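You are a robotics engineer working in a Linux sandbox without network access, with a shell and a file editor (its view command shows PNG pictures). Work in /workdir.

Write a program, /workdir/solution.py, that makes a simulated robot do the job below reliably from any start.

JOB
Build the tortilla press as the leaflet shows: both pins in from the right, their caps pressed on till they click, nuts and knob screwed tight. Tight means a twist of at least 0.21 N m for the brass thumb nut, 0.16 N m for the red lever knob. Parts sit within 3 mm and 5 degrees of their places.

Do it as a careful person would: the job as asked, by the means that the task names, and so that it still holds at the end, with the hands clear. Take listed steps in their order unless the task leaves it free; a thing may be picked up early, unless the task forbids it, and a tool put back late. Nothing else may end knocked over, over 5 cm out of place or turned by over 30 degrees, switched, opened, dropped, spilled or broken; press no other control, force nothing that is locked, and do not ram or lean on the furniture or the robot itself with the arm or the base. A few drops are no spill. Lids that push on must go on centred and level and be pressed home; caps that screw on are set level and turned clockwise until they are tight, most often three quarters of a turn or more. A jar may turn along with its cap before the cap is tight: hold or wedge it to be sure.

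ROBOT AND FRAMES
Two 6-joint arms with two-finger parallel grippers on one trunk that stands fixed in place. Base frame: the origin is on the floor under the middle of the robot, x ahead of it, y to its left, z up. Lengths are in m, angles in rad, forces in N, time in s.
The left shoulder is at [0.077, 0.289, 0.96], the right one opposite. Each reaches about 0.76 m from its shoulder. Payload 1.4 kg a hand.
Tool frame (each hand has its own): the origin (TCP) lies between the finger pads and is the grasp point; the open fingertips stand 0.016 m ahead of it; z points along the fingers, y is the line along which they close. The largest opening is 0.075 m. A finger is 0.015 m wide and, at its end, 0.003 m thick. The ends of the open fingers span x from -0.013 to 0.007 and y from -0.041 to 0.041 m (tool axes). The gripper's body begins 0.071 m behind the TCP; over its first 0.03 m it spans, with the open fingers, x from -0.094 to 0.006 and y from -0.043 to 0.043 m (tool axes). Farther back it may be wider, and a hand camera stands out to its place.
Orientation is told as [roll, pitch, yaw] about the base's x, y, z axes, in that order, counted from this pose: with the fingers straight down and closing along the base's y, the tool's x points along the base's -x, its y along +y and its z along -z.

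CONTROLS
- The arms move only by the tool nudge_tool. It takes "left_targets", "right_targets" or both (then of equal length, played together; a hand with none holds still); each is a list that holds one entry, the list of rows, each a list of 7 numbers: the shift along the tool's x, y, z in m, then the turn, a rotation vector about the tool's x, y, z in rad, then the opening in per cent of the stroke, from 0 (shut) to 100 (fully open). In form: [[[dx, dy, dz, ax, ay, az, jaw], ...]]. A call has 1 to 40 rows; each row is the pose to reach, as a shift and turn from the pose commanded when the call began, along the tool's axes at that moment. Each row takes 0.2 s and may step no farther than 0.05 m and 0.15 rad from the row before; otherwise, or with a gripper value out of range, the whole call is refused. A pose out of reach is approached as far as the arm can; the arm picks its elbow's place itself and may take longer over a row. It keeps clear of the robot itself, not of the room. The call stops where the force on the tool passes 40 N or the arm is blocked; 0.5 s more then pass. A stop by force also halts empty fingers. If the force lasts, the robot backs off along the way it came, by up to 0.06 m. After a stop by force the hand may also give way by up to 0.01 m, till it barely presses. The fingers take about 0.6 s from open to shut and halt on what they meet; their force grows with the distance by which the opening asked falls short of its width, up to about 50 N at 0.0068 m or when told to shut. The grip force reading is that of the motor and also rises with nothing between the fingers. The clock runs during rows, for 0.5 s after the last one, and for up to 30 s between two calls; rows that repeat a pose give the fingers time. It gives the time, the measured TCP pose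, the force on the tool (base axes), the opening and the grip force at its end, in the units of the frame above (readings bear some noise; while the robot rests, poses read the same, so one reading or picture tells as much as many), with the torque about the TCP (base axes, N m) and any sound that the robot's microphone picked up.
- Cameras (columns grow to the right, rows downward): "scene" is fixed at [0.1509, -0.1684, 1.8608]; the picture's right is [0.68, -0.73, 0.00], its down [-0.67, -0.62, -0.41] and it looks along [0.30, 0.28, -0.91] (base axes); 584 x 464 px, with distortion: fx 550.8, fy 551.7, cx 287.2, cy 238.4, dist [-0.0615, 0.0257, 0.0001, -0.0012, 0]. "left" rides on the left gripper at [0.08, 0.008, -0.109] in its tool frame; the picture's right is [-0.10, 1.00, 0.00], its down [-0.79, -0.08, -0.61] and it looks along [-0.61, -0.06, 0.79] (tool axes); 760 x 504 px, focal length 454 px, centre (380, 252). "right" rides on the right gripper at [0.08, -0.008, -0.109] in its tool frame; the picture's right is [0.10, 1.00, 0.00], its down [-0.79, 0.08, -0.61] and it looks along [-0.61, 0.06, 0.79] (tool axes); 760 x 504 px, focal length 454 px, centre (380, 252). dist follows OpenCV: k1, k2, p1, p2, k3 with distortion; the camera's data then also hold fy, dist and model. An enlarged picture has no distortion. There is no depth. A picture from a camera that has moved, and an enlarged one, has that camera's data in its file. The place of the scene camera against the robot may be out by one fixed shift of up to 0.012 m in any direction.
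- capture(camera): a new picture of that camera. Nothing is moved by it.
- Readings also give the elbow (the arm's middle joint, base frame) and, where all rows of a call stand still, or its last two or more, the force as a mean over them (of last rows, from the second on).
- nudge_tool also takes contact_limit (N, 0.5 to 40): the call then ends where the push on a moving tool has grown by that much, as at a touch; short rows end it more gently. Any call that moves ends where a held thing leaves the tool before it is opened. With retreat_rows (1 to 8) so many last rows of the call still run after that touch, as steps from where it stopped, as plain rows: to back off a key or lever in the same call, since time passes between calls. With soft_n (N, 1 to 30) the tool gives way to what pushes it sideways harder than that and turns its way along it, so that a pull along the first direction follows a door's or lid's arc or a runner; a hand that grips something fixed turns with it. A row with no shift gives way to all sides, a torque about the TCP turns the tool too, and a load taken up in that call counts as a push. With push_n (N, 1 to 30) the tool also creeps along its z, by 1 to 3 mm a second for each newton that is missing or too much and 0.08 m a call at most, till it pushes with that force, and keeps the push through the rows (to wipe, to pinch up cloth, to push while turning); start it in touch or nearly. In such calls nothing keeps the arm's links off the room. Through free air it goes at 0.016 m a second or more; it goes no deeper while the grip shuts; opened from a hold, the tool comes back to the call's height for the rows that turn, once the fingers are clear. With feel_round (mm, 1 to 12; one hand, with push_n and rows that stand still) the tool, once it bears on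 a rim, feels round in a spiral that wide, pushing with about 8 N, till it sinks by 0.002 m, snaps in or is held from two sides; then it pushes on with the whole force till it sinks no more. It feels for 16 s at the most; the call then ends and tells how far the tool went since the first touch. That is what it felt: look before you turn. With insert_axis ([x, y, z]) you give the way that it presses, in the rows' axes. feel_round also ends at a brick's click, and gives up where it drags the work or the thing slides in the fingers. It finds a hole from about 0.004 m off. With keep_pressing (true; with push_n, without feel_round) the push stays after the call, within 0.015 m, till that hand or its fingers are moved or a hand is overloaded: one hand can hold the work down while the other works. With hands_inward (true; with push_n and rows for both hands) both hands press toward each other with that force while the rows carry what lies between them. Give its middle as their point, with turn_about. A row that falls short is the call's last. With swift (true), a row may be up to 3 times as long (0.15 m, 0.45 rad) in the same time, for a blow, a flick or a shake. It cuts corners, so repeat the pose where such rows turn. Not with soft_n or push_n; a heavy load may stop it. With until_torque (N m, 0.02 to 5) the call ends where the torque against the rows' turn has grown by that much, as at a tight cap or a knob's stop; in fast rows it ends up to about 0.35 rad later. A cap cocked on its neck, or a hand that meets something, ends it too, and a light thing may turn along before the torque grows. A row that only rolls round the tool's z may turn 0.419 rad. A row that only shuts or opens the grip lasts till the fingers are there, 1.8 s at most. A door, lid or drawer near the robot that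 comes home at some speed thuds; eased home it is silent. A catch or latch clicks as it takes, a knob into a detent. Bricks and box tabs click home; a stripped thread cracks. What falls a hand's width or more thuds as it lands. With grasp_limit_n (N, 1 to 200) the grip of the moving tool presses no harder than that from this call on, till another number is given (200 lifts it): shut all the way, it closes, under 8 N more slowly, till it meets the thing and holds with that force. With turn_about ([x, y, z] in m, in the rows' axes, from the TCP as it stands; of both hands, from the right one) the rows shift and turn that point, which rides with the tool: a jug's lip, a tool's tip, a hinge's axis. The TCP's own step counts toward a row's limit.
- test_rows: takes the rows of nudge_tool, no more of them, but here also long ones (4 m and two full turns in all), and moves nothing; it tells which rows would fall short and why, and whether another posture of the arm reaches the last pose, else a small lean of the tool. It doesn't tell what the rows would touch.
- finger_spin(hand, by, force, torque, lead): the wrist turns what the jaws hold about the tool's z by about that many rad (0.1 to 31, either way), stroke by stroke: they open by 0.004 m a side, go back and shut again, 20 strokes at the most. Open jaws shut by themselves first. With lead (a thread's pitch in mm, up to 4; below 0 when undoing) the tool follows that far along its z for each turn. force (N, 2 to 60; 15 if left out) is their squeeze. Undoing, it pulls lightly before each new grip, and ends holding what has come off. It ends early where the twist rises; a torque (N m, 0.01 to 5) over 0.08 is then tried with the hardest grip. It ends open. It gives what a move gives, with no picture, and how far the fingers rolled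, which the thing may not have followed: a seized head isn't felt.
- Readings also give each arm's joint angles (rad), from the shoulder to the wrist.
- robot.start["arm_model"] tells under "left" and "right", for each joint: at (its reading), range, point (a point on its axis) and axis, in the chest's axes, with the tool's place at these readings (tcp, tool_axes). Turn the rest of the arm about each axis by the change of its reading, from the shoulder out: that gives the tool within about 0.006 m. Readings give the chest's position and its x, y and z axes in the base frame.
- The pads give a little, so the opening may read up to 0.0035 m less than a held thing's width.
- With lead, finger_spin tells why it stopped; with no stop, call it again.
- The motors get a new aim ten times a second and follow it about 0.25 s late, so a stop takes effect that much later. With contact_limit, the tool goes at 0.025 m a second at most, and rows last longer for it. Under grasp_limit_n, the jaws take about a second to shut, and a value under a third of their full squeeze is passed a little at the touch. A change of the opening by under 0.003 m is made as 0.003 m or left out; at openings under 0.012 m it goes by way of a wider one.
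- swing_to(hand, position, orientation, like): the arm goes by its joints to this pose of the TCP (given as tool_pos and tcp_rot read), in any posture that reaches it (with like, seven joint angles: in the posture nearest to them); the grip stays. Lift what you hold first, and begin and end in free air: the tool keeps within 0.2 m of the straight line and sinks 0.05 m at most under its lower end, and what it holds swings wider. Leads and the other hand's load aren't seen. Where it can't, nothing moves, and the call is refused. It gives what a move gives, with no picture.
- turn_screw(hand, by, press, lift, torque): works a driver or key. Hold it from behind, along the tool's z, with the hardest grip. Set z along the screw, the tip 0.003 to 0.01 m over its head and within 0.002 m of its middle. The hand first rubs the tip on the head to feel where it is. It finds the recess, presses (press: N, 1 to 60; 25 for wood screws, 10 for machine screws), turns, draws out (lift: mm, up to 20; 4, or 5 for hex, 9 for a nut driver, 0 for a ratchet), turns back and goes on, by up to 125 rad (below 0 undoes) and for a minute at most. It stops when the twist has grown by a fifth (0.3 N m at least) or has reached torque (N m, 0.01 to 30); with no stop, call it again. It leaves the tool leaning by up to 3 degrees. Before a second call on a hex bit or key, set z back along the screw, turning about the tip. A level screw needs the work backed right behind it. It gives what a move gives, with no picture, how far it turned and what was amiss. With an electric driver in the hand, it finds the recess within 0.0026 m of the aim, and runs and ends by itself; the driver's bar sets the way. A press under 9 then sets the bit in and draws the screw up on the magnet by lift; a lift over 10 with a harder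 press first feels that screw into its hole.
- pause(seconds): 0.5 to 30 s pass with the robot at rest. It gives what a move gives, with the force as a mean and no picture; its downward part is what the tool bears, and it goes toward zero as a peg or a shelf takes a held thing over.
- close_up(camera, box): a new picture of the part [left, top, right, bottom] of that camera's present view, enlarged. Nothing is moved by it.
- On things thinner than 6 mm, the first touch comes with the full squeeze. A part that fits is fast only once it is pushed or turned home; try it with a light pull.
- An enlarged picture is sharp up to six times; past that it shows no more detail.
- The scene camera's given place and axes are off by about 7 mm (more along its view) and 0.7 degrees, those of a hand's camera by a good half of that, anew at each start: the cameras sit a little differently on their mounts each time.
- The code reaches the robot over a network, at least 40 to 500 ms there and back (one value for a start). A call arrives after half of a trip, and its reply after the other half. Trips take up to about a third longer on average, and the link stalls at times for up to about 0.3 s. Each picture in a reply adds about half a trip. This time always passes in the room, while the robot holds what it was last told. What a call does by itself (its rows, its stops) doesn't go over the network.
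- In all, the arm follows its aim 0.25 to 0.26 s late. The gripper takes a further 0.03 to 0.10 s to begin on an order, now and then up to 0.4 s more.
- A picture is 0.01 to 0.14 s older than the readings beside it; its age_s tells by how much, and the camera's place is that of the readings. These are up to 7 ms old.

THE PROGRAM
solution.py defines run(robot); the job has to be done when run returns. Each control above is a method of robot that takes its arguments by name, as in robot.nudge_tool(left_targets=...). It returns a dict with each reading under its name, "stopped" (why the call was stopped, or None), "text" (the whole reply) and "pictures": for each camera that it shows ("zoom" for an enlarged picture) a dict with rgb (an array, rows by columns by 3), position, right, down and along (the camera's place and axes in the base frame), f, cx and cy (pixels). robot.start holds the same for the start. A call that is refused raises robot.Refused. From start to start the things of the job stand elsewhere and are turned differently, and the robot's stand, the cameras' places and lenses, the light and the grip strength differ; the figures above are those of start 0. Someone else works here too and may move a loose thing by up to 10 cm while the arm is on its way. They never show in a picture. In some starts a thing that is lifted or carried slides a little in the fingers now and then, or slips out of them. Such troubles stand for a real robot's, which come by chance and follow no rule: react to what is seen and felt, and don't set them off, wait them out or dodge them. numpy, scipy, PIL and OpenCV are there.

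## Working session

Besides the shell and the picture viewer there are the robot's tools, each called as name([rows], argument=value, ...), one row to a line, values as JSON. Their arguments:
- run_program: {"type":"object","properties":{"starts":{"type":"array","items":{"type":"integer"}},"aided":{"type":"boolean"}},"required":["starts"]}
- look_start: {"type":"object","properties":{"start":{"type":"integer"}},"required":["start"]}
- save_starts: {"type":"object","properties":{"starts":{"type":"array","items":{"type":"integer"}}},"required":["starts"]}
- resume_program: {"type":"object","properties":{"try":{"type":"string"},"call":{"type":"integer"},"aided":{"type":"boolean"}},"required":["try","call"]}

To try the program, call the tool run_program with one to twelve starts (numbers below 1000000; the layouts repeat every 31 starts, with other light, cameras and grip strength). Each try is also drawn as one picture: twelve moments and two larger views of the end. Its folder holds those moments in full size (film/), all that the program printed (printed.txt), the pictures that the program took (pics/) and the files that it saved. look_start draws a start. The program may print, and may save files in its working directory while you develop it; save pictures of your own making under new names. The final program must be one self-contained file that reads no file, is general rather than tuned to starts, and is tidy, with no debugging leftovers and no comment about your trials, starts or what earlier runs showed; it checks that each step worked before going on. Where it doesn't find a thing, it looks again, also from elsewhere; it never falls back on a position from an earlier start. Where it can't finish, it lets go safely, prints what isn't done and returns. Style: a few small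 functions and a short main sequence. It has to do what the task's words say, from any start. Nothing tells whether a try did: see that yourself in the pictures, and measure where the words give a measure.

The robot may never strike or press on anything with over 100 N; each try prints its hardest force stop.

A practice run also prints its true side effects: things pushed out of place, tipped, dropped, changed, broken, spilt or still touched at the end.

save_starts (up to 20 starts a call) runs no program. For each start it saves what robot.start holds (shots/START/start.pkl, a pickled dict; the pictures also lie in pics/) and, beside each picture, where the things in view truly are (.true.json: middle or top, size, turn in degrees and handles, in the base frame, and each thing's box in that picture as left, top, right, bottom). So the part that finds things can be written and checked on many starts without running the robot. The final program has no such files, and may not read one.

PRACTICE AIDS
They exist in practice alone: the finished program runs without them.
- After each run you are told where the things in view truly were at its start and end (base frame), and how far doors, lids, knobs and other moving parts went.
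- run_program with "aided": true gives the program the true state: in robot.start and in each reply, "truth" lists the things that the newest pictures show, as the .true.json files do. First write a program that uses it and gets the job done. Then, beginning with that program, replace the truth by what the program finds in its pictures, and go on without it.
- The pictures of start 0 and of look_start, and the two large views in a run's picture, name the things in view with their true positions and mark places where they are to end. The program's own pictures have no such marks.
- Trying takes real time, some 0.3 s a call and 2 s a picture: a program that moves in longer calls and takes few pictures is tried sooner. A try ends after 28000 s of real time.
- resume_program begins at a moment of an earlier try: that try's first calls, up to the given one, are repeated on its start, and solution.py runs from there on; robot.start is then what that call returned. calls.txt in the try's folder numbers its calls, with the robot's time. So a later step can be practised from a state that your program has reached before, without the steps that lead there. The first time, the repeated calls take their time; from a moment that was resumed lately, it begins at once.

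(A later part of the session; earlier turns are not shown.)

```bash
cd /workdir && cat src/f_arm.py src/g_plan.py
```

```text
# ---------------------------------------------------------------- what is believed about parts and arms

class Belief:
    """The covariance of a Kalman filter, whose members keep their own means."""

    def __init__(self):
        self.cov, self.members = np.zeros((0, 0)), []

    def add(self, member, cov):
        first = len(self.cov)
        self.cov = block_diag(self.cov, cov)
        self.members.append(member)
        return slice(first, len(self.cov))

    def fade(self, slot, keep, cov):
        self.cov[slot] *= keep
        self.cov[:, slot] *= keep
        self.cov[slot, slot] += cov

    def update(self, rates, info, pull):
        cross = self.cov @ rates.T
        gain = cross @ inv(np.eye(len(info)) + info @ rates @ cross)
        self.cov -= gain @ info @ cross.T
        self.cov = (self.cov + self.cov.T) / 2
        for member in self.members:
            member.correct((gain @ pull)[member.slot])


class Thing:
    """Something with a pose, counted from its parent (a part or a hand) or else from the robot's base."""

    def __init__(self, belief, name, kind=None):
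        self.belief, self.name, self.kind = belief, name, kind
        self.parent, self.local, self.sure, self.strayed, self.last, self.not_at = None, None, False, False, None, []
        self.slot, self.cradled = belief.add(self, np.zeros((6, 6))), kind in CRADLES

    @property
    def pose(self):
        return self.parent.pose @ self.local if self.parent else self.local

    @property
    def known(self):
        return self.local is not None and (not self.parent or self.parent.known)

    @property
    def middle(self):
        return place(self.pose, self.kind.shape.middle)

    @property
    def rests(self):
        return [*self.kind.rests, *self.kind.falls * self.strayed]

    def rates(self):
        rates = self.parent.rates() if self.parent else np.zeros((6, len(self.belief.cov)))
        rates[:, self.slot] += adjoint(self.pose)
        return rates

    def correct(self, change):
        if self.local is not None:
            self.local = nudged(self.local, change)

    def attach(self, parent, T, cov=np.zeros((6, 6))):
        self.parent, self.local = parent, inv(parent.pose) @ T if parent else T
        self.belief.fade(self.slot, 0, cov)

    def slide(self, shift):
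        """Follows a shift along its own axis only."""
        self.correct(np.r_[Z * (shift @ self.pose[:3, 2]), 0, 0, 0])
        self.doubt([0, 0, .2], 0, self.pose)

    def lose(self, mistaken=False):
        self.not_at = [*self.not_at, self.middle] if mistaken else []
        self.cradled = mistaken and self.cradled and not self.strayed
        self.last, self.parent, self.local, self.sure, self.strayed = self.middle, None, None, False, True

    def doubt(self, shift, turn, axes=None):
        self.belief.fade(self.slot, 1, part_spread(self.kind, self.pose, shift, turn, axes))


def part_spread(kind, T, shift, turn, axes=None):
    """Doubt about a part's pose, given in some axes (or the base's, at its middle), in the part's own axes."""
    A = adjoint(inv(T) @ (pose(place(T, kind.shape.middle)) if axes is None else axes))
    A[5] *= not kind.is_round
    return A @ spread(shift, turn) @ A.T


class Arm:
    """Each joint truly stands off its reading by an offset, a flex under torque, backlash and a changing rest."""
    known = True
    ERRORS = np.array([[0, -8, 0, 0, 0, 0], [0, 1, .1, 7, 6, 6], [1, 0, 0, 1.2, 1.7, .7], [0] * 6]) * 1e-3
    DOUBTS = np.array([[22, 14, 10, 28, 28, 55], [.5, .4, .6, 3, 5, 3],
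                       [.7, .3, .3, 1.5, 1.5, 1], [1.2, 1.2, 1.5, 3, 3, 3]]) * 1e-3

    def __init__(self, robot, side, belief):
        self.robot, self.side, self.belief = robot, side, belief
        self.errors, self.slot = self.ERRORS.copy(), belief.add(self, np.diag(self.DOUBTS.ravel() ** 2))
        self.q, self.target, self.goal, self.way, self.trim, self.push, self.outside = None, *np.zeros((6, 6))
        self.held, self.braced, self.grasp, self.carrying, self.clicks, self.tries = None, None, None, False, 0, 0
        self.read(robot.start)
        self.command, self.adrift, self.jaw, self.partner = tool_pose(side, self.q), True, self.width, None
        self.camera = Thing(belief, "camera")
        self.camera.attach(self, self.pose @ MOUNT[side], spread([2.8, 2.8, 3.8], .25))

    def read(self, reply):
        T = pose(reply[self.side + "_tool_pos"], Rotation.from_euler("xyz", reply[self.side + "_tcp_rot"]).as_rotvec())
        q = joints_for(self.side, T @ DOWN)
        if self.q is not None:
            keep = np.exp(-norm(q - self.q) / .25)
            self.errors[3] *= keep
            self.trim *= np.exp(-(norm(q - self.q) / .5) ** 2)
            self.belief.fade(slice(self.slot.stop - 6, self.slot.stop), keep, np.diag(self.DOUBTS[3] ** 2) * (1 - keep ** 2))
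        self.q, self.width, self.reply = q, reply[self.side + "_grip_width"], reply
        self.force = reply[self.side + "_contact_force"] + (9.81 * self.held.kind.mass if self.carrying else 0) * Z
        self.torque, self.factors = np.array(reply[self.side + "_wrist_torque"]), self.error_factors(q, self.outside)
        before = self.pose if self.braced else None
        self.correct(np.zeros(24))
        if self.braced:
            self.braced.slide((self.pose - before)[:3, 3])

    def error_factors(self, q, outside):
        torques = own_torques(self.side, q) + outside
        return np.array([np.ones(6), torques, np.clip(torques / .1 - self.way, -1, 1), np.ones(6)])

    def correct(self, change):
        self.errors += change.reshape(4, 6)
        self.joints = self.q + (self.errors * self.factors).sum(0)
        self.pose = tool_pose(self.side, self.joints)

    def rates(self):
        rates = np.zeros((6, len(self.belief.cov)))
        rates[:, self.slot] = np.tile(joint_twists(self.side, self.joints).T, 4) * self.factors.ravel()
        return rates

    def room(self, T):
        return room(joints_for(self.side, T) - self.errors[0])

    def solids(self):
        return arm_solids(self.side, self.joints, self.width)

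    def picture(self, focus=None, reach=.083):
        """A new picture, enlarged to show no more than some reach round a point."""
        point = Z if focus is None else place(inv(self.camera.pose), focus)
        share = View.f * reach / max(point[2], .01) / View.centre[1]
        if focus is None or share > .8:
            return Picture(self.robot.capture(camera=self.side)["pictures"][self.side], self.camera.pose)
        half = View.centre * max(share, .25)
        middle = np.clip(View(self.camera.pose).project(point), half, View.size - half)
        box = np.r_[middle - half, middle + half].round().astype(int).tolist()
        return Picture(self.robot.close_up(camera=self.side, box=box)["pictures"]["zoom"], self.camera.pose)

    def aims(self, path, push):
        """The commands that bring the soft joints truly along a path, under the load and a growing push."""
        aims = []
        for k, q in enumerate(path, 1):
            load = -(self.push + (push - self.push) * k / len(path))
            if self.carrying:
                centre = place(tool_pose(self.side, q) @ self.held.local, self.held.kind.centre)
                load = load + wrench(centre, -9.81 * self.held.kind.mass * Z)
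            moved = abs(q - self.goal) > .004
            self.way, self.goal = np.where(moved, np.sign(q - self.goal), self.way), np.where(moved, q, self.goal)
            self.outside = joint_twists(self.side, q) @ load
            reading = q - (self.errors * self.error_factors(q, self.outside)).sum(0)
            aims.append(reading - self.outside / STIFFNESS + FRICTION * self.way + self.trim)
        self.push, self.target = push, path[-1]
        return tool_pose(self.side, np.array(aims))

    def follow(self, path, jaw=None, push=np.zeros(6), rest=1):
        """Goes along a path of joint angles, one a row; jaw is the opening at its end, or for each row."""
        aims = self.aims(path, push)
        jaws = np.broadcast_to(self.jaw if jaw is None else jaw, len(aims))
        rows = []
        for before, aim, self.jaw in zip([self.command, *aims], aims, jaws):
            step = twist(inv(before) @ aim)
            rows += [(T, self.jaw) for T in line(before, aim, int(max(norm(step[:3]) / .045, norm(step[3:]) / .14)) + 1)]
        rows += rows[-1:] * rest
        while rows:
            now, rows = rows[:40], rows[40:]
            targets = [[*twist(inv(self.command) @ T).tolist(), float(np.clip(jaw / .00075, 0, 100))] for T, jaw in now]
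            reply = self.robot.nudge_tool(**{self.side + "_targets": [targets]})
            for arm in (self, self.partner):
                arm.outside = arm.outside * (not reply["stopped"])
                arm.read(reply)
            self.command = now[-1][0]
            self.clicks += "snap" in reply["text"]
            if reply["stopped"] or "out of reach" in reply["text"]:
                for arm in (self, self.partner) if reply["stopped"] else (self,):
                    arm.command, arm.adrift, arm.push = tool_pose(arm.side, arm.q), True, np.zeros(6)
                raise (Trouble if reply["stopped"] else FellShort)(f"the {self.side} arm was stopped")

    def move(self, T, speed=.02, **how):
        """Goes straight to a pose, at so many metres a row."""
        step = twist(inv(self.pose) @ T)
        steps = int(max(norm(step[:3]) / speed, norm(step[3:]) / (5 * speed))) + 1
        self.follow(joints_for(self.side, line(self.pose, T, steps)), **how)

    def miss(self, T, point=(0, 0, .01)):
        """How far a point of the tool is from where it is in a pose, with a share for the turn."""
        return norm(place(self.pose, point) - place(T, point)) + .02 * norm(twist(inv(T) @ self.pose)[3:])

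    def steer(self, T, point, gain):
        """Trims the commands by what a point of the tool has missed a pose; slight turns are left to the friction."""
        turn = twist(inv(self.pose) @ T)[3:]
        goal = self.pose @ pose(turn=turn - np.clip(turn, -.006, .006))
        goal[:3, 3] += place(T, point) - place(goal, point)
        self.trim = np.clip(self.trim + gain * (joints_for(self.side, goal) - self.joints), -.06, .06)

    def settle(self, T, within, point=(0, 0, .01)):
        """Goes to a pose, till a point of the tool has truly got there or the hand touches something."""
        for gain in (.8, .6, .5, .3):
            self.move(T)
            touching = norm(self.force) > 4.5
            if touching or self.miss(T, point) < within:
                break
            self.steer(T, point, gain)
        if self.miss(T, point) > (.005 if touching else .009):
            raise Trouble(f"the {self.side} hand is held up by something")

    def grip(self, jaw):
        self.follow([self.joints], jaw, self.push, rest=3)

    def anchor(self):
        """In free air, makes the commanded pose known again."""
        T, joints = self.command @ DOWN, list(self.reply[self.side + "_joint angles"])
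        angles = Rotation.from_matrix(T[:3, :3]).as_euler("xyz").tolist()
        with suppress(self.robot.Refused):
            self.read(self.robot.swing_to(hand=self.side, position=T[:3, 3].tolist(), orientation=angles, like=joints))
            self.adrift = False

# ---------------------------------------------------------------- planning

KEEP_OUT = Shape(hulls=[[(x, y, z) for y in (-250, 250) for x, z in ((155, 0), (250, 290), (400, 290), (400, 0))]])
TRUNK = Shape([((-300, -450, 0), (170, 450, 865), 0), ((-300, -60, 0), (10, 60, 1500), 0)],
              [(2, (60, 300 * s, 850), 250, 85, 0) for s in BOTH], grain=200)
SWEEP = np.array([.5, .5, .35, .25, .2, .15])
BACK = pose(-.045 * Z)


def nearby(solids, points):
    low, high = points.min(0) - .05, points.max(0) + .05
    boxes = [place(T, shape.corners) for shape, T in solids]
    return [solid for solid, box in zip(solids, boxes) if (box.min(0) < high).all() and (box.max(0) > low).all()]


def gap_between(solids, others):
    cloud = np.concatenate([place(T, shape.skin) for shape, T in solids])
    return min((shape.distance(place(inv(T), cloud)).min() for shape, T in nearby(others, cloud)), default=.05)


def clearance(arm, q, width, solids, floor=BOARD, load=None):
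    """For each posture, how far the arm with its load stays from the solids and from the floor, beyond its errors."""
    chain = links(arm.side, np.atleast_2d(q))
    cloud = np.concatenate([place(T, shape.skin) for shape, T in hand_solids(np.eye(4), width)])
    margins = np.clip(.08 * norm(cloud * [1, 0, 1] - [0, 0, .01]), .0015, .015)
    if load:
        cloud = np.r_[cloud, place(load.local, load.kind.shape.skin[::1 + len(load.kind.shape.skin) // 300])]
    points = np.concatenate([place(chain[5] @ TOOL, cloud)] + [place(chain[j], LIMBS[j].skin) for j in (2, 3)], axis=1)
    gaps, heights = np.full(points.shape[:2], .06), points[..., 2] - floor
    for shape, T in nearby(solids, points.reshape(-1, 3)):
        box = place(T, shape.corners)
        near = ((points > box.min(0) - .05) & (points < box.max(0) + .05)).all(-1)
        gaps[near] = np.minimum(gaps[near], shape.distance(place(inv(T), points[near])))
    margins = np.r_[margins, np.zeros(len(cloud) - len(margins)), np.full(points.shape[1] - len(cloud), .01)]
    return (np.array([gaps, heights]) - margins).min(2).T


def detours(arm, q):
    """Postures by way of which the arm might leave this one."""
    T = tool_pose(arm.side, q)
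    inward = unit((SHOULDER[arm.side] - T[:3, 3]) * [1, 1, 0])
    shifts = [up * Z + back * inward for up, back in product((.04, .1, .18), (0, .08, .18))] + [-.06 * T[:3, 2]]
    ways = np.r_[joints_for(arm.side, np.array([pose(shift) @ T for shift in shifts])), [[q[0], 0, -.2, -.4, 0, q[5]]],
                 q + RANDOM.normal([0, -.25, -.1, -.1, 0, 0], .2, (25, 6))]
    return ways[room(ways - arm.errors[0]) > .12]


def eased(corners, step):
    """Joint angles at most about a step apart along the corners, gentle at both ends, and how far each has come."""
    lengths = np.r_[0, np.cumsum(norm(np.diff(corners, axis=0) * SWEEP))]
    far = (1 - np.cos(np.linspace(0, np.pi, int(lengths[-1] / step * 1.5) + 4))) / 2 * lengths[-1]
    return np.array([np.interp(far, lengths, column) for column in np.transpose(corners)]).T, far


def route(arm, goal, width, solids, floor, care=1.):
    """A short path of joint angles that keeps clear of everything, or None. Near its ends it may keep less clear.
    With full care, a load stays over the table."""
    def gaps(q):
        return clearance(arm, q, width, solids, floor, arm.held)

    def need(end, far):
        return np.minimum(gaps(end) - .002 + care * np.outer(far, [.1, .35]), care * np.array([.018, .07]))

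    @cache
    def free(a, b):
        path, far = eased([a, b], .03)
        least = np.minimum(need(a, far), need(b, far[-1] - far))
        return all((gaps(path[k::3]) > least[k::3]).all() for k in (1, 2, 0))

    def ways_from(end):
        ways = detours(arm, end)
        if arm.held and care == 1:
            ways = ways[tool_pose(arm.side, ways)[:, 0, 3] > min(arm.pose[0, 3], tool_pose(arm.side, goal)[0, 3]) - .02]
        return map(tuple, [end, *ways[(gaps(ways) > need(end, norm((ways - end) * SWEEP))).all(1)]])

    tracks = product([tuple(arm.joints)], ways_from(arm.joints), ways_from(goal), [tuple(goal)])
    for corners in sorted(tracks, key=lambda corners: norm(np.diff(corners, axis=0) * SWEEP).sum()):
        if free(*corners[:2]) and free(*corners[2:]) and free(*corners[1:3]):
            return eased(corners, .045)[0][1:]


class Station:
    """What it costs an arm to have a part along some poses, for each grasp and each like turn of the part.
    After failed tries, chance has a say and tighter grasps are allowed."""

    def __init__(self, arm, kind, poses, solids, floor, grasps=None, force=0., slack=0., extra=0.):
        self.arm, self.poses, self.solids, self.floor, self.grasps = arm, poses, solids, floor, grasps or kind.grasps
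        slack += .0005 * max(arm.tries - 2, 0)
        self.force, self.slack, self.extra = force, slack, extra
        hands = np.array([grasp.tool for grasp in self.grasps])[:, None, None]
        tools = np.array(poses) @ kind.likes[:, None] @ hands
        tools = np.concatenate([tools, tools[:, :, -1:] @ BACK], axis=2)
        self.q = joints_for(arm.side, tools)
        free = room(self.q - arm.errors[0]).min(-1)
        lowest = place(tools[:, :, -2], np.r_[PALM.corners[:8], LENS.corners[:8]])[..., 2].min(-1)
        self.cost = np.where((free > .12 - 8 * slack) & (lowest > floor + .008 - slack), 1, np.inf) * (
            .15 / np.maximum(free - .08, .01) + .5 * (1 + tools[:, :, -2, 2, 2]) + .05 * abs(self.q[:, :, -2, 5]))
        self.cost += 1.5 * (place(tools[:, :, -2], TIP * Z)[..., 2] < BOARD + .003)
        if force:
            push = wrench(poses[-1][:3, 3], force * poses[-1][:3, 2])
            give = joint_twists(arm.side, self.q[:, :, -2]) @ push / STIFFNESS
            self.cost += np.where(room(self.q[:, :, -2] - arm.errors[0] - give) > .1, 6 * norm(give), np.inf)
        self.cost += .7 * min(arm.tries, 2) * RANDOM.random((len(self.grasps), 1))
        self.checked = np.zeros(self.cost.shape, bool)

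    def favour_long_strokes(self):
        for g, like in np.argwhere(self.cost < np.inf):
            self.clear(g, like)
        steps = np.cumprod([np.roll(self.cost, k, axis=1) < np.inf for k in range(ROUND)], axis=0).sum(0)
        self.cost = self.cost / 4 + 25 / np.clip(steps - .7, .3, 8)

    def clear(self, g, like):
        if not self.checked[g, like]:
            q, grasp = self.q[g, like], self.grasps[g]
            self.checked[g, like] = True
            gap = np.r_[clearance(self.arm, np.r_[q, [(q[-1] + q[-2]) / 2]], grasp.opening, self.solids, self.floor),
                        clearance(self.arm, q[-2], grasp.width, self.solids, self.floor)]
            T = tool_pose(self.arm.side, q[-2])
            blind = not unhidden(T[None, :3, 3], place(T, MOUNT[self.arm.side][:3, 3]), self.solids)[0]
            self.cost[g, like] += np.inf if gap.min() < -self.slack else 2 * blind + np.exp(-gap[:, 0].min() / .002)
        return self.cost[g, like] < np.inf

    def best_like(self, g):
        return next((like for like in np.argsort(self.cost[g]) if self.cost[g, like] < np.inf and self.clear(g, like)), None)


def cheapest_grasp(*stations):
    """The cost and number of the grasp that looks best at all the stations."""
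    costs = sum(station.cost.min(1) + station.extra for station in stations) + [grasp.cost for grasp in stations[0].grasps]
    return costs.min(), costs.argmin()


def best_plan(plans):
    """A plan is an extra cost and some legs, a leg the stations that one grasp has to serve. Gives the price of the
    cheapest plan that is free of collisions, and its legs, each with the number of its grasp."""
    def price(plan):
        return plan[0] + sum(cheapest_grasp(*leg)[0] for leg in plan[1])

    prices = np.array([price(plan) for plan in plans] + [np.inf])
    while prices.min() < np.inf:
        k = prices.argmin()
        legs = [(leg, cheapest_grasp(*leg)[1]) for leg in plans[k][1]]
        if (price(plans[k]) <= prices[k] and all(station.best_like(g) is not None for leg, g in legs for station in leg)
                and price(plans[k]) <= prices[k]):
            return prices[k], legs
        prices[k] = price(plans[k])
    return np.inf, []


def best_station(stations):
    return best_plan([(0, [[station]]) for station in stations])[1]


def viewpoints(arm, focus, distance, steep=0., across=0 * Z):
    """Postures that look at a point from about that far, with their cameras and merits, the promising ones mostly first."""
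    count = 6000
    toward = unit(RANDOM.normal(size=(count, 3)))
    toward[:, 2] = -abs(toward[:, 2])
    far = distance * RANDOM.uniform(.75, 1.7, count)
    cameras = frame(focus - toward * far[:, None], RANDOM.normal(size=(count, 3)), toward) @ pose(turn=-.22 * X)
    q = joints_for(arm.side, cameras @ inv(arm.camera.local))
    merit = steep * -toward[:, 2] - 3 * (toward @ across) ** 2
    merit -= abs(far / distance - 1) + .5 * norm((q - arm.joints) * SWEEP)
    keep = np.flatnonzero((room(q - arm.errors[0]) > .2) & (toward[:, 2] < -.25))
    keep = keep[np.argsort(RANDOM.normal(-merit[keep], .5))]
    return zip(q[keep], cameras[keep], merit[keep])


def showing(shape, T, focus, reach):
    """Rates a view by how much of a shape it shows near a point."""
    def rate(view, solids):
        near = [norm(place(T, at) - focus) < reach for at in (Edges(view, shape, T, solids).at, shape.at)]
        return 5 * np.sqrt(near[0].sum() / (near[1].sum() + 1))
    return rate
```

```bash
cd /workdir && cat src/i_find.py src/d_parts.py
```

```text
# ---------------------------------------------------------------- finding the parts

LEVELS = {.006: "base", .034: "base", .054: "plate", .072: "plate", .094: "block", .12: "lever"}


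def strike_out(picture, part):
    kind = part.kind
    fit = Fit(picture, kind.shape, part.pose, part_spread(kind, part.pose, 5, 2), picture.blockers)
    picture.blank([(kind.shape, fit.pose if fit.good else part.pose)], 1)


def rated(picture, part, T):
    """How well a picture shows a part near a pose, and the pose that it shows."""
    kind = part.kind
    for tilt in (10, 4) if part.strayed else (5,) if kind in (BLOCK, LEVER, KNOB, PLATE) else (2,):
        fit = Fit(picture, kind.shape, T, part_spread(kind, T, 4, [tilt, tilt, 2]), picture.blockers)
        T = fit.pose
    if fit.hidden:
        return 0, T
    paint = picture.paint_score(picture.project(place(fit.edges.seen, kind.core)), kind.paint)
    return (fit.merit + .25 * paint) * min(1, fit.edges.shown / .8) ** .5, T


def sighting(pictures, part, allowed, levels=(BOARD,), possible=lambda T: True):
    """The rating and pose of the best match for a part that rests on one of some levels."""
    matches = [rated(picture, part, T) for picture, rest, level in product(pictures, part.rests, levels)
               for T in candidates(picture, part.kind, pose((level - .002) * Z) @ rest, allowed)]
    return max((match for match in matches if possible(match[1])), key=lambda match: match[0], default=(0, None))


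def found_at(part, T):
    part.attach(None, T, part_spread(part.kind, T, 7, [5, 5, 4]))
    part.sure = False


def zone(cell, part, middle, reach):
    """Tells which points lie within reach of a middle, but for the part's twin and places where it was seen by mistake."""
    twins = [twin.middle for twin in cell.parts.values() if twin.kind is part.kind and twin.known and not twin.parent]
    shunned = np.reshape(part.not_at + twins, (-1, 3))[:, :2]
    return lambda xy: (abs(xy - middle[:2]) < reach).all(1) & (norm(xy[:, None] - shunned) > .025).all(1)


def search(cell, pictures, parts):
    """Looks for parts on the table, the largest first, and tells whether it found them all."""
    for picture, part in product(pictures, cell.parts.values()):
        if part.known:
            strike_out(picture, part)
    for part in parts:
        rating, T = sighting(pictures, part, zone(cell, part, cell.origin - .03 * X, [.22, .62]))
        if rating > .62:
            found_at(part, T)
            for picture in pictures:
                strike_out(picture, part)
    return all(part.known for part in parts)


def search_press(cell, pictures, part):
    """Looks for a part that has fallen on the press or against it."""
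    levels = [TABLE + level for level, name in LEVELS.items() if cell.parts[name] in cell.built]
    for picture in pictures:
        picture.explain(cell.things())
    rating, T = sighting(pictures, part, zone(cell, part, cell.origin, .16), levels,
                         lambda T: abs(gap_between([(part.kind.shape, T)], cell.things())) < .008)
    if rating > .66:
        found_at(part, T)
    return part.known


def hunt(cell, part, near):
    """Looks for a part round a point, then on the press and all over the table, with either hand."""
    grid = [cell.origin[:2] + offset for offset in product((-.12, .05), np.arange(-.45, .5, .15))]
    for count, spot in enumerate([near[:2], near[:2]] + sorted(grid, key=lambda spot: norm(spot - near[:2]))):
        spot = spot + RANDOM.uniform(-.03, .03, 2)
        arm = min(cell.arms, key=lambda arm: norm(spot - SHOULDER[arm.side][:2]) + 9 * bool(arm.held))
        if search(cell, sweep(cell, arm, *spot), [part]):
            return
        on_press = part.strayed and cell.base.known and count % 3 == 1
        if on_press and search_press(cell, sweep(cell, arm, *cell.origin[:2]), part):
            return
    part.not_at = []
    raise Trouble(f"the {part.name} was not found")


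def survey(cell):
    """Finds the base, then the parts to its left and right."""
    parts = list(cell.parts.values())
    hunt(cell, cell.base, cell.origin + .05 * X)
    T = frame([*cell.base.pose[:2, 3], TABLE], cell.base.pose[:3, 1], Z)
    cell.base.attach(None, T, part_spread(BASE, T, [15, 15, .3], [.4, .4, 3]))
    cell.origin, cell.base.sure = np.r_[cell.base.middle[:2], TABLE], True
    for arm, side, wanted in zip(cell.arms, (1, -1), (parts[1:4], parts[4:])):
        offsets = [(0, 0), (-.1, .25), (.06, .27)] + [(0, .38)] * (side > 0)
        pictures = [picture for x, y in offsets for picture in sweep(cell, arm, *cell.origin[:2] + [x, side * y])]
        search(cell, pictures, wanted)
        for part in wanted:
            part.last = cell.origin + side * .27 * Y
    for part in parts:
        if not part.known:
            with suppress(Trouble):
                hunt(cell, part, part.last)
    cell.floor = BOARD


def turned_round(part):
    """The part's pose had it lain the other way round."""
    return spin(Z, np.pi, part.middle) @ part.pose


def way_round(cell, arm, picture, part):
    """How much better a picture shows the part as believed than the other way round, by the edges that differ."""
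    kind, solids = part.kind, blockers(cell, arm, part)
    fits = [Fit(picture, kind.shape, T, part_spread(kind, T, 1.5, 2), solids) for T in (part.pose, turned_round(part))]
    if not all(fit.merit for fit in fits):
        return 0
    apart = norm(fits[0].edges.pixels[:, None] - fits[1].edges.pixels) / fits[0].edges.scale.mean()
    differing = [apart.min(1) > .0016, apart.min(0) > .0016]
    return np.subtract(*[((fit.scores - .3) * fit.edges.weights)[own].sum() for fit, own in zip(fits, differing)])


def recheck(cell, arm, picture, part):
    """Takes up another pose for a loose part if the picture shows that one clearly better; tells whether it is far off."""
    kind, before, picture.blockers = part.kind, part.pose, blockers(cell, arm, part)
    level = max(underside(kind, before) - .006 * part.cradled, BOARD)
    rating, T = sighting([picture], part, lambda xy: norm(xy - part.middle[:2]) < .03, [level])
    if rating > max(rated(picture, part, before)[0] + .06, .62):
        found_at(part, T)
    return norm(place(part.pose @ kind.likes, kind.shape.corners) - place(before, kind.shape.corners)).max(1).min() > .012


def inspect(cell, part, focus=None):
    """Looks closely at a part from several sides; tells whether it is where it was believed to be."""
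    arms = sorted((arm for arm in cell.arms if not arm.held), key=lambda arm: norm(part.middle - SHOULDER[arm.side]))
    size, loose = part.kind.shape.radius if focus is None else .02, not part.parent and part is not cell.base
    view, hits, evidence, last = 0 * Z, 0, 0, 4
    for count in range(9):
        if count > last or hits >= 2 and (evidence > 1 or part.sure or not (loose and part.kind.two_ways)):
            break
        arm, point = arms[0], part.middle if focus is None else focus
        park(cell, arm.partner)
        if not aim_camera(cell, arm, viewpoints(arm, point, .17 + 1.2 * size, 1, view),
                          showing(part.kind.shape, part.pose, point, .1 + .4 * size)):
            arms.reverse()
            continue
        view, picture = unit(point - arm.camera.pose[:3, 3]), arm.picture()
        for other in dict.fromkeys([cell.base, part.parent or cell.base]) if part is not cell.base else ():
            track(cell, arm, picture, other)
        if loose and recheck(cell, arm, picture, part):
            hits, evidence, last = 0, 0, max(last, count + 2)
        if loose and part.kind.two_ways and not part.sure:
            if part.kind is CAP and track(cell, arm, picture, part).good:
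                picture = arm.picture(part.middle, .035)
            evidence += way_round(cell, arm, picture, part)
            if evidence < 0:
                evidence = -evidence
                part.attach(None, turned_round(part), part_spread(part.kind, turned_round(part), 4, 4))
        hits += track(cell, arm, picture, part).good
    part.sure = hits >= 2
    return part.sure


def locate(cell, part):
    """Makes sure of where a part lies, and finds it again if it has been pushed, moved or dropped."""
    trusted = part.sure
    for attempt in range(5):
        if not part.known:
            hunt(cell, part, part.last)
        if inspect(cell, part):
            return
        if part is cell.base and attempt < 2:
            part.doubt([25, 25, .3], [.3, .3, 5])
        elif part.parent and not attempt:
            part.doubt(4, 6)
        else:
            part.lose(mistaken=not trusted)
            trusted = False
    raise Trouble(f"the {part.name} could not be made out")

# ---------------------------------------------------------------- the parts
# Sizes in mm. Each part goes into its place along its own -z; on the press, x points to the hinge, y to the left.

class Kind:
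    def __init__(self, shape, paint, mass=0., sites=(), rests=(np.eye(4),), falls=(), entry=0, lead=(0, 0, 0),
                 turns=1, two_ways=False, torque=0.):
        """A site is a point to grip, the axis to close along, the width there and an extra cost. Rests are the ways in
        which the part lies, falls those that it may take when dropped. The entry is how far from its place it first
        meets its mate, and the lead where. It looks the same in so many turns about z."""
        self.shape, self.paint, self.mass, self.rests, self.falls = shape, paint, mass, rests, falls
        self.entry, self.lead, self.is_round = entry * MM, np.array(lead) * MM, turns == ROUND
        self.two_ways, self.torque = two_ways, torque
        self.likes = spin(Z, np.arange(turns) * 2 * np.pi / turns)
        cloud = RANDOM.uniform(shape.corners.min(0), shape.corners.max(0), (6000, 3))
        inside = cloud[shape.distance(cloud) < 0]
        self.centre = inside.mean(0) * [not self.is_round, not self.is_round, 1]
        self.core = inside[shape.distance(inside) < -.0015][:40]
        self.grasps = [grasp for site in sites for grasp in grasps_at(self, *site)]


class Grasp:
    def __init__(self, tool, width, cost=0., play=.016):
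        self.tool, self.width, self.cost = tool, width, cost
        self.opening = min(width + play, .075)


def grasps_at(kind, point, axis, width, cost=0):
    """Tool poses in the part's frame, for each lean of the fingers and each depth of their bite."""
    site = frame(np.array(point) * MM, axis, np.cross(axis, X) if axis[2] else Z)
    patch = place(site, list(product(np.linspace(-.012, .012, 9) * (not kind.is_round), [0], np.linspace(-.012, .012, 25))))
    patch = patch[kind.shape.distance(patch + axis * (width / 2 - 2) * MM) < 0]
    leans = [*range(15, 150, 15), *[37, 52, 67] * (kind.torque > 0)] if kind.is_round else range(-60, 75, 15)
    for lean, flip, bite in product(leans, (0, np.pi), (0, 4, 7, 11, 15)):
        tool = site @ spin(Y, lean * DEG) @ spin(Z, flip) @ DOWN @ pose((bite * MM - TIP) * Z)
        x, _, z = place(inv(tool), patch).T
        touch = np.mean((z < TIP - MM) & (x < .0055) & (x > .9 * (z - TIP) - .0045))
        hand = np.concatenate([place(T, shape.skin) for shape, T in hand_solids(tool, (width + 8) * MM)])
        if touch > .12 and kind.shape.distance(hand).min() > .0015:
            off_centre = norm(site[:2, 3] - kind.centre[:2])
            yield Grasp(tool, width * MM, cost + .12 / touch + 1.5 * np.exp(-bite / 4) + 4 * off_centre)


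def lying(height, tilt=90, axis=Y):
    return pose([0, 0, height * MM], axis * tilt * DEG)


def pin(length, mass, site):
    shape = Shape(rods=[(2, (0, 0, 0), 15.8, 9.3, .6), (2, (0, 0, -length), (4, length + 1), (2.3, 3.9, 3.9), 0)], fault=.7)
    return Kind(shape, STEEL, mass, [site], [lying(9.3, 90 - 5.4 / length / DEG)],
                entry=length, lead=(0, 0, -length), turns=ROUND, two_ways=True)


ROUND = 24
DARK, LIGHT, STEEL, RED, BRASS = (.55, .42), (.47, .8), (.1, .12), (1.35, .18), (.35, 1.4)
BASE = Kind(Shape(
    [((-132, -85, 0), (111.8, 85, 30.3), 2), ((107.4, -63, 29), (114.9, 63, 41.8), .5),
     ((83.2, 62, 29), (114.9, 85, 54), .5), ((83.2, -85, 29), (114.9, -62, 54), .5)],
    [(2, (-110, 68 * s, 29), 34.5, 3.9, 0) for s in BOTH],
    rings=[(1, (95, y * s, 42.1), 4.6, out * s) for s in BOTH for y, out in ((85, 1), (62, -1))]
    + [(2, (-110, 68 * s, 64.2), 3, 1) for s in BOTH] + [(2, (0, 0, 30.3), 70, 1)]), DARK)
PLATE = Kind(Shape(
    [((-79.5, -80, 0), (80.1, 80, 22), 1.5), ((-75.1, -20, 19), (65.4, 20, 39.8), 1.5),
     ((77, -61.1, 2.7), (88, 61.1, 20.7), .3)],
    [(1, (95, -61.1, 12.1), 122.2, 11.5, .3)] + [(2, (x, 0, 39), 12.2, 3.85, 0) for x in (12.1, 40.1)],
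    rings=[(1, (95, 61.1 * s, 12.1), 4.4, s) for s in BOTH] + [(2, (x, 0, 52.2), 2.8, 1) for x in (12.1, 40.1)]),
    DARK, .45, [((8, 0, 31), Y, 40), ((26.1, 0, 47), X, 35.7, 5)], entry=23, lead=(95, 0, 0))
BLOCK = Kind(Shape([((-27, -18, 0), (27, 18, 21.7), .5)], rings=[(2, (14 * s, 0, 21.7), 4.7, 1) for s in BOTH]),
             LIGHT, .03, [((0, 0, 11), Y, 36), ((0, 0, 11), X, 54)], falls=[lying(18, 90, X), lying(27)],
             entry=12.4, turns=2)
FORK = Kind(Shape(
    [((-20, -85, 0), (20, 85, 12), .5), ((4.7, -17, 11), (17.8, 17, 61.8), .5),
     ((-17.8, 15.8, 11), (17.8, 30, 93.2), .5), ((-17.8, -30, 11), (17.8, -15.8, 93.2), .5)],
    rings=[(1, (0, y * s, 75.5), 4.6, out * s) for s in BOTH for y, out in ((30, 1), (15.8, -1))]
    + [(2, (0, 68 * s, 12), 4.7, 1) for s in BOTH]),
    LIGHT, .12, [((0, 0, 80), Y, 60)] + [((0, 23 * s, 80), X, 35.6) for s in BOTH],
    falls=[lying(20, 91.5 * s) for s in BOTH], entry=34, two_ways=True)
LEVER = Kind(Shape(
    [((7.8, -14.8, -12.1), (249.6, 14.8, 12.1), 1.5)],
    [(1, (0, -14.8, 0), 29.6, 12.9, .3), (2, (228.7, 0, 11), 14.5, 3.9, 0)],
    rings=[(1, (0, 14.8 * s, 0), 4.5, s) for s in BOTH] + [(2, (228.7, 0, 26.2), 3, 1)]),
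    DARK, .12, [((x, 0, 0), Y, 29.6) for x in (120, 85, 155)] + [((85, 0, 0), s * Z, 24.2) for s in BOTH],
    [lying(12.5, 0)], [lying(14.8, 90 * s, X) for s in BOTH], entry=31, two_ways=True)
LONG_PIN, SHORT_PIN = pin(184.7, .1, ((0, 0, -60), Y, 7.8)), pin(74.5, .06, ((0, 0, 8), Y, 18.6))
CAP = Kind(Shape(rods=[(2, (0, 0, 0), (19.1, 22.1), (9, 9, 5.9), 0)], rings=[(2, (0, 0, 0), 4.2, -1)]),
           RED, .005, [((0, 0, 11), Y, 18)], [lying(9), np.eye(4)], entry=12, turns=ROUND, two_ways=True)
NUT = Kind(Shape(rods=[(2, (0, 0, 0), 9, 8.9, .3), (2, (0, 0, 8), 12.2, 13.8, .3)],
                 rings=[(2, (0, 0, 20.2), 4.2, 1), (2, (0, 0, 0), 4.2, -1)], fault=.3),
           BRASS, .05, [((0, 0, 14), Y, 27.4)], [np.eye(4), lying(13.4), lying(20.2, 180)],
           entry=22, turns=ROUND, torque=.21)
KNOB = Kind(Shape(rods=[(2, (0, 0, 0), 17, 10, .3), (2, (0, 0, 15), (6, 20, 26), (10, 17, 17, 11), 0)],
                  rings=[(2, (0, 0, 0), 4.2, -1)]),
            RED, .03, [((0, 0, 27), Y, 34)], [lying(18.8, 95), np.eye(4)], entry=14, turns=ROUND, torque=.16)

KNOB_STEM = RANDOM.permutation(rod_corners(2, (0, 0, 2), 6, 7)) * MM
KNOB.core[::2] = KNOB_STEM[:20]
HEAD_GRASPS = SHORT_PIN.grasps
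CRADLES = {kind: Shape(rods=[(2, (0, 0, z - 5), 10, 9, 0) for z in at])
           for kind, at in ((LONG_PIN, (-12, -160)), (SHORT_PIN, (-12, -55)), (CAP, (10,)))}
```

```bash
cd /workdir && ls runs/033_start16 | head -20; ls runs/033_start16 | wc -l; ls; cat sum.sh tr.sh
```

```text
calls.pkl
calls.txt
cp_1054.pkl
cp_1104.pkl
cp_1195.pkl
cp_1309.pkl
cp_1326.pkl
cp_1378.pkl
cp_1428.pkl
cp_1478.pkl
cp_1528.pkl
cp_1577.pkl
cp_1627.pkl
cp_1678.pkl
cp_1728.pkl
cp_1729.pkl
cp_207.pkl
cp_21.pkl
cp_233.pkl
cp_261.pkl
480
build.py
chock.py
cmds.py
cp.py
dev.py
e1.py
e2.py
e3.py
e4.py
e5.py
e6.py
e7.py
ed.py
endpose.py
exp_a.py
exp_b.py
exp_c.py
exp_d.py
exp_e.py
exp_f.py
exp_fine.py
exp_survey.py
g_.py
guardS.pkl
lib.py
mont.py
old
ov.py
params.json
pics
runs
shots
show.py
show2.py
sim.py
sims.sh
solution.py
src
start0
sum.sh
t1.py
t2.py
t3.py
t_.py
tfind.py
tfind2.py
tguard.py
tguard2.py
tguard3.py
tl.py
tp.sh
tpaint.py
tpaint2.py
tplan.py
tpress.py
tr.sh
ttrack.py
#!/bin/bash
# sum.sh RUN : short summary of a traced run
grep -E "PRINT|checkpoint|> do_step|< (stroke|drive|verify)|< recheck True|Error|heard|REFUSED|STOP|out of reach|> put_down" /workdir/runs/$1*/trace.txt | grep -v "checkpoint do_step" | sed 's/  */ /g; s/cpu [0-9]*//; s/\[ /[/g; s/offset //; s/ None//; s/seat of //' | sed -e 's/< stroke \([^ ]*\) \[[^]]* \([^ ]*\)\].*/S \1 \2/' | cut -c1-${W:-140} | awk '{ if ($3=="S") {printf "%.2f ",$4; s=1} else {if (s) print ""; s=0; print} }'
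#!/bin/bash
# tr.sh RUN FROM TO [grep -v pattern]
awk -v a=$2 -v b=$3 '($1~/^[0-9]+$/ && $1>=a && $1<=b) || /^[A-Za-z<].*(Error|Trouble)/' /workdir/runs/$1*/trace.txt | grep -v -E "${4:-^$}" | sed -e 's/true tilt/t/; s/  */ /g; s/, /,/g; s/ cpu [0-9]*//; s/ None//; s/nudge //' | cut -c1-${W:-150}
```

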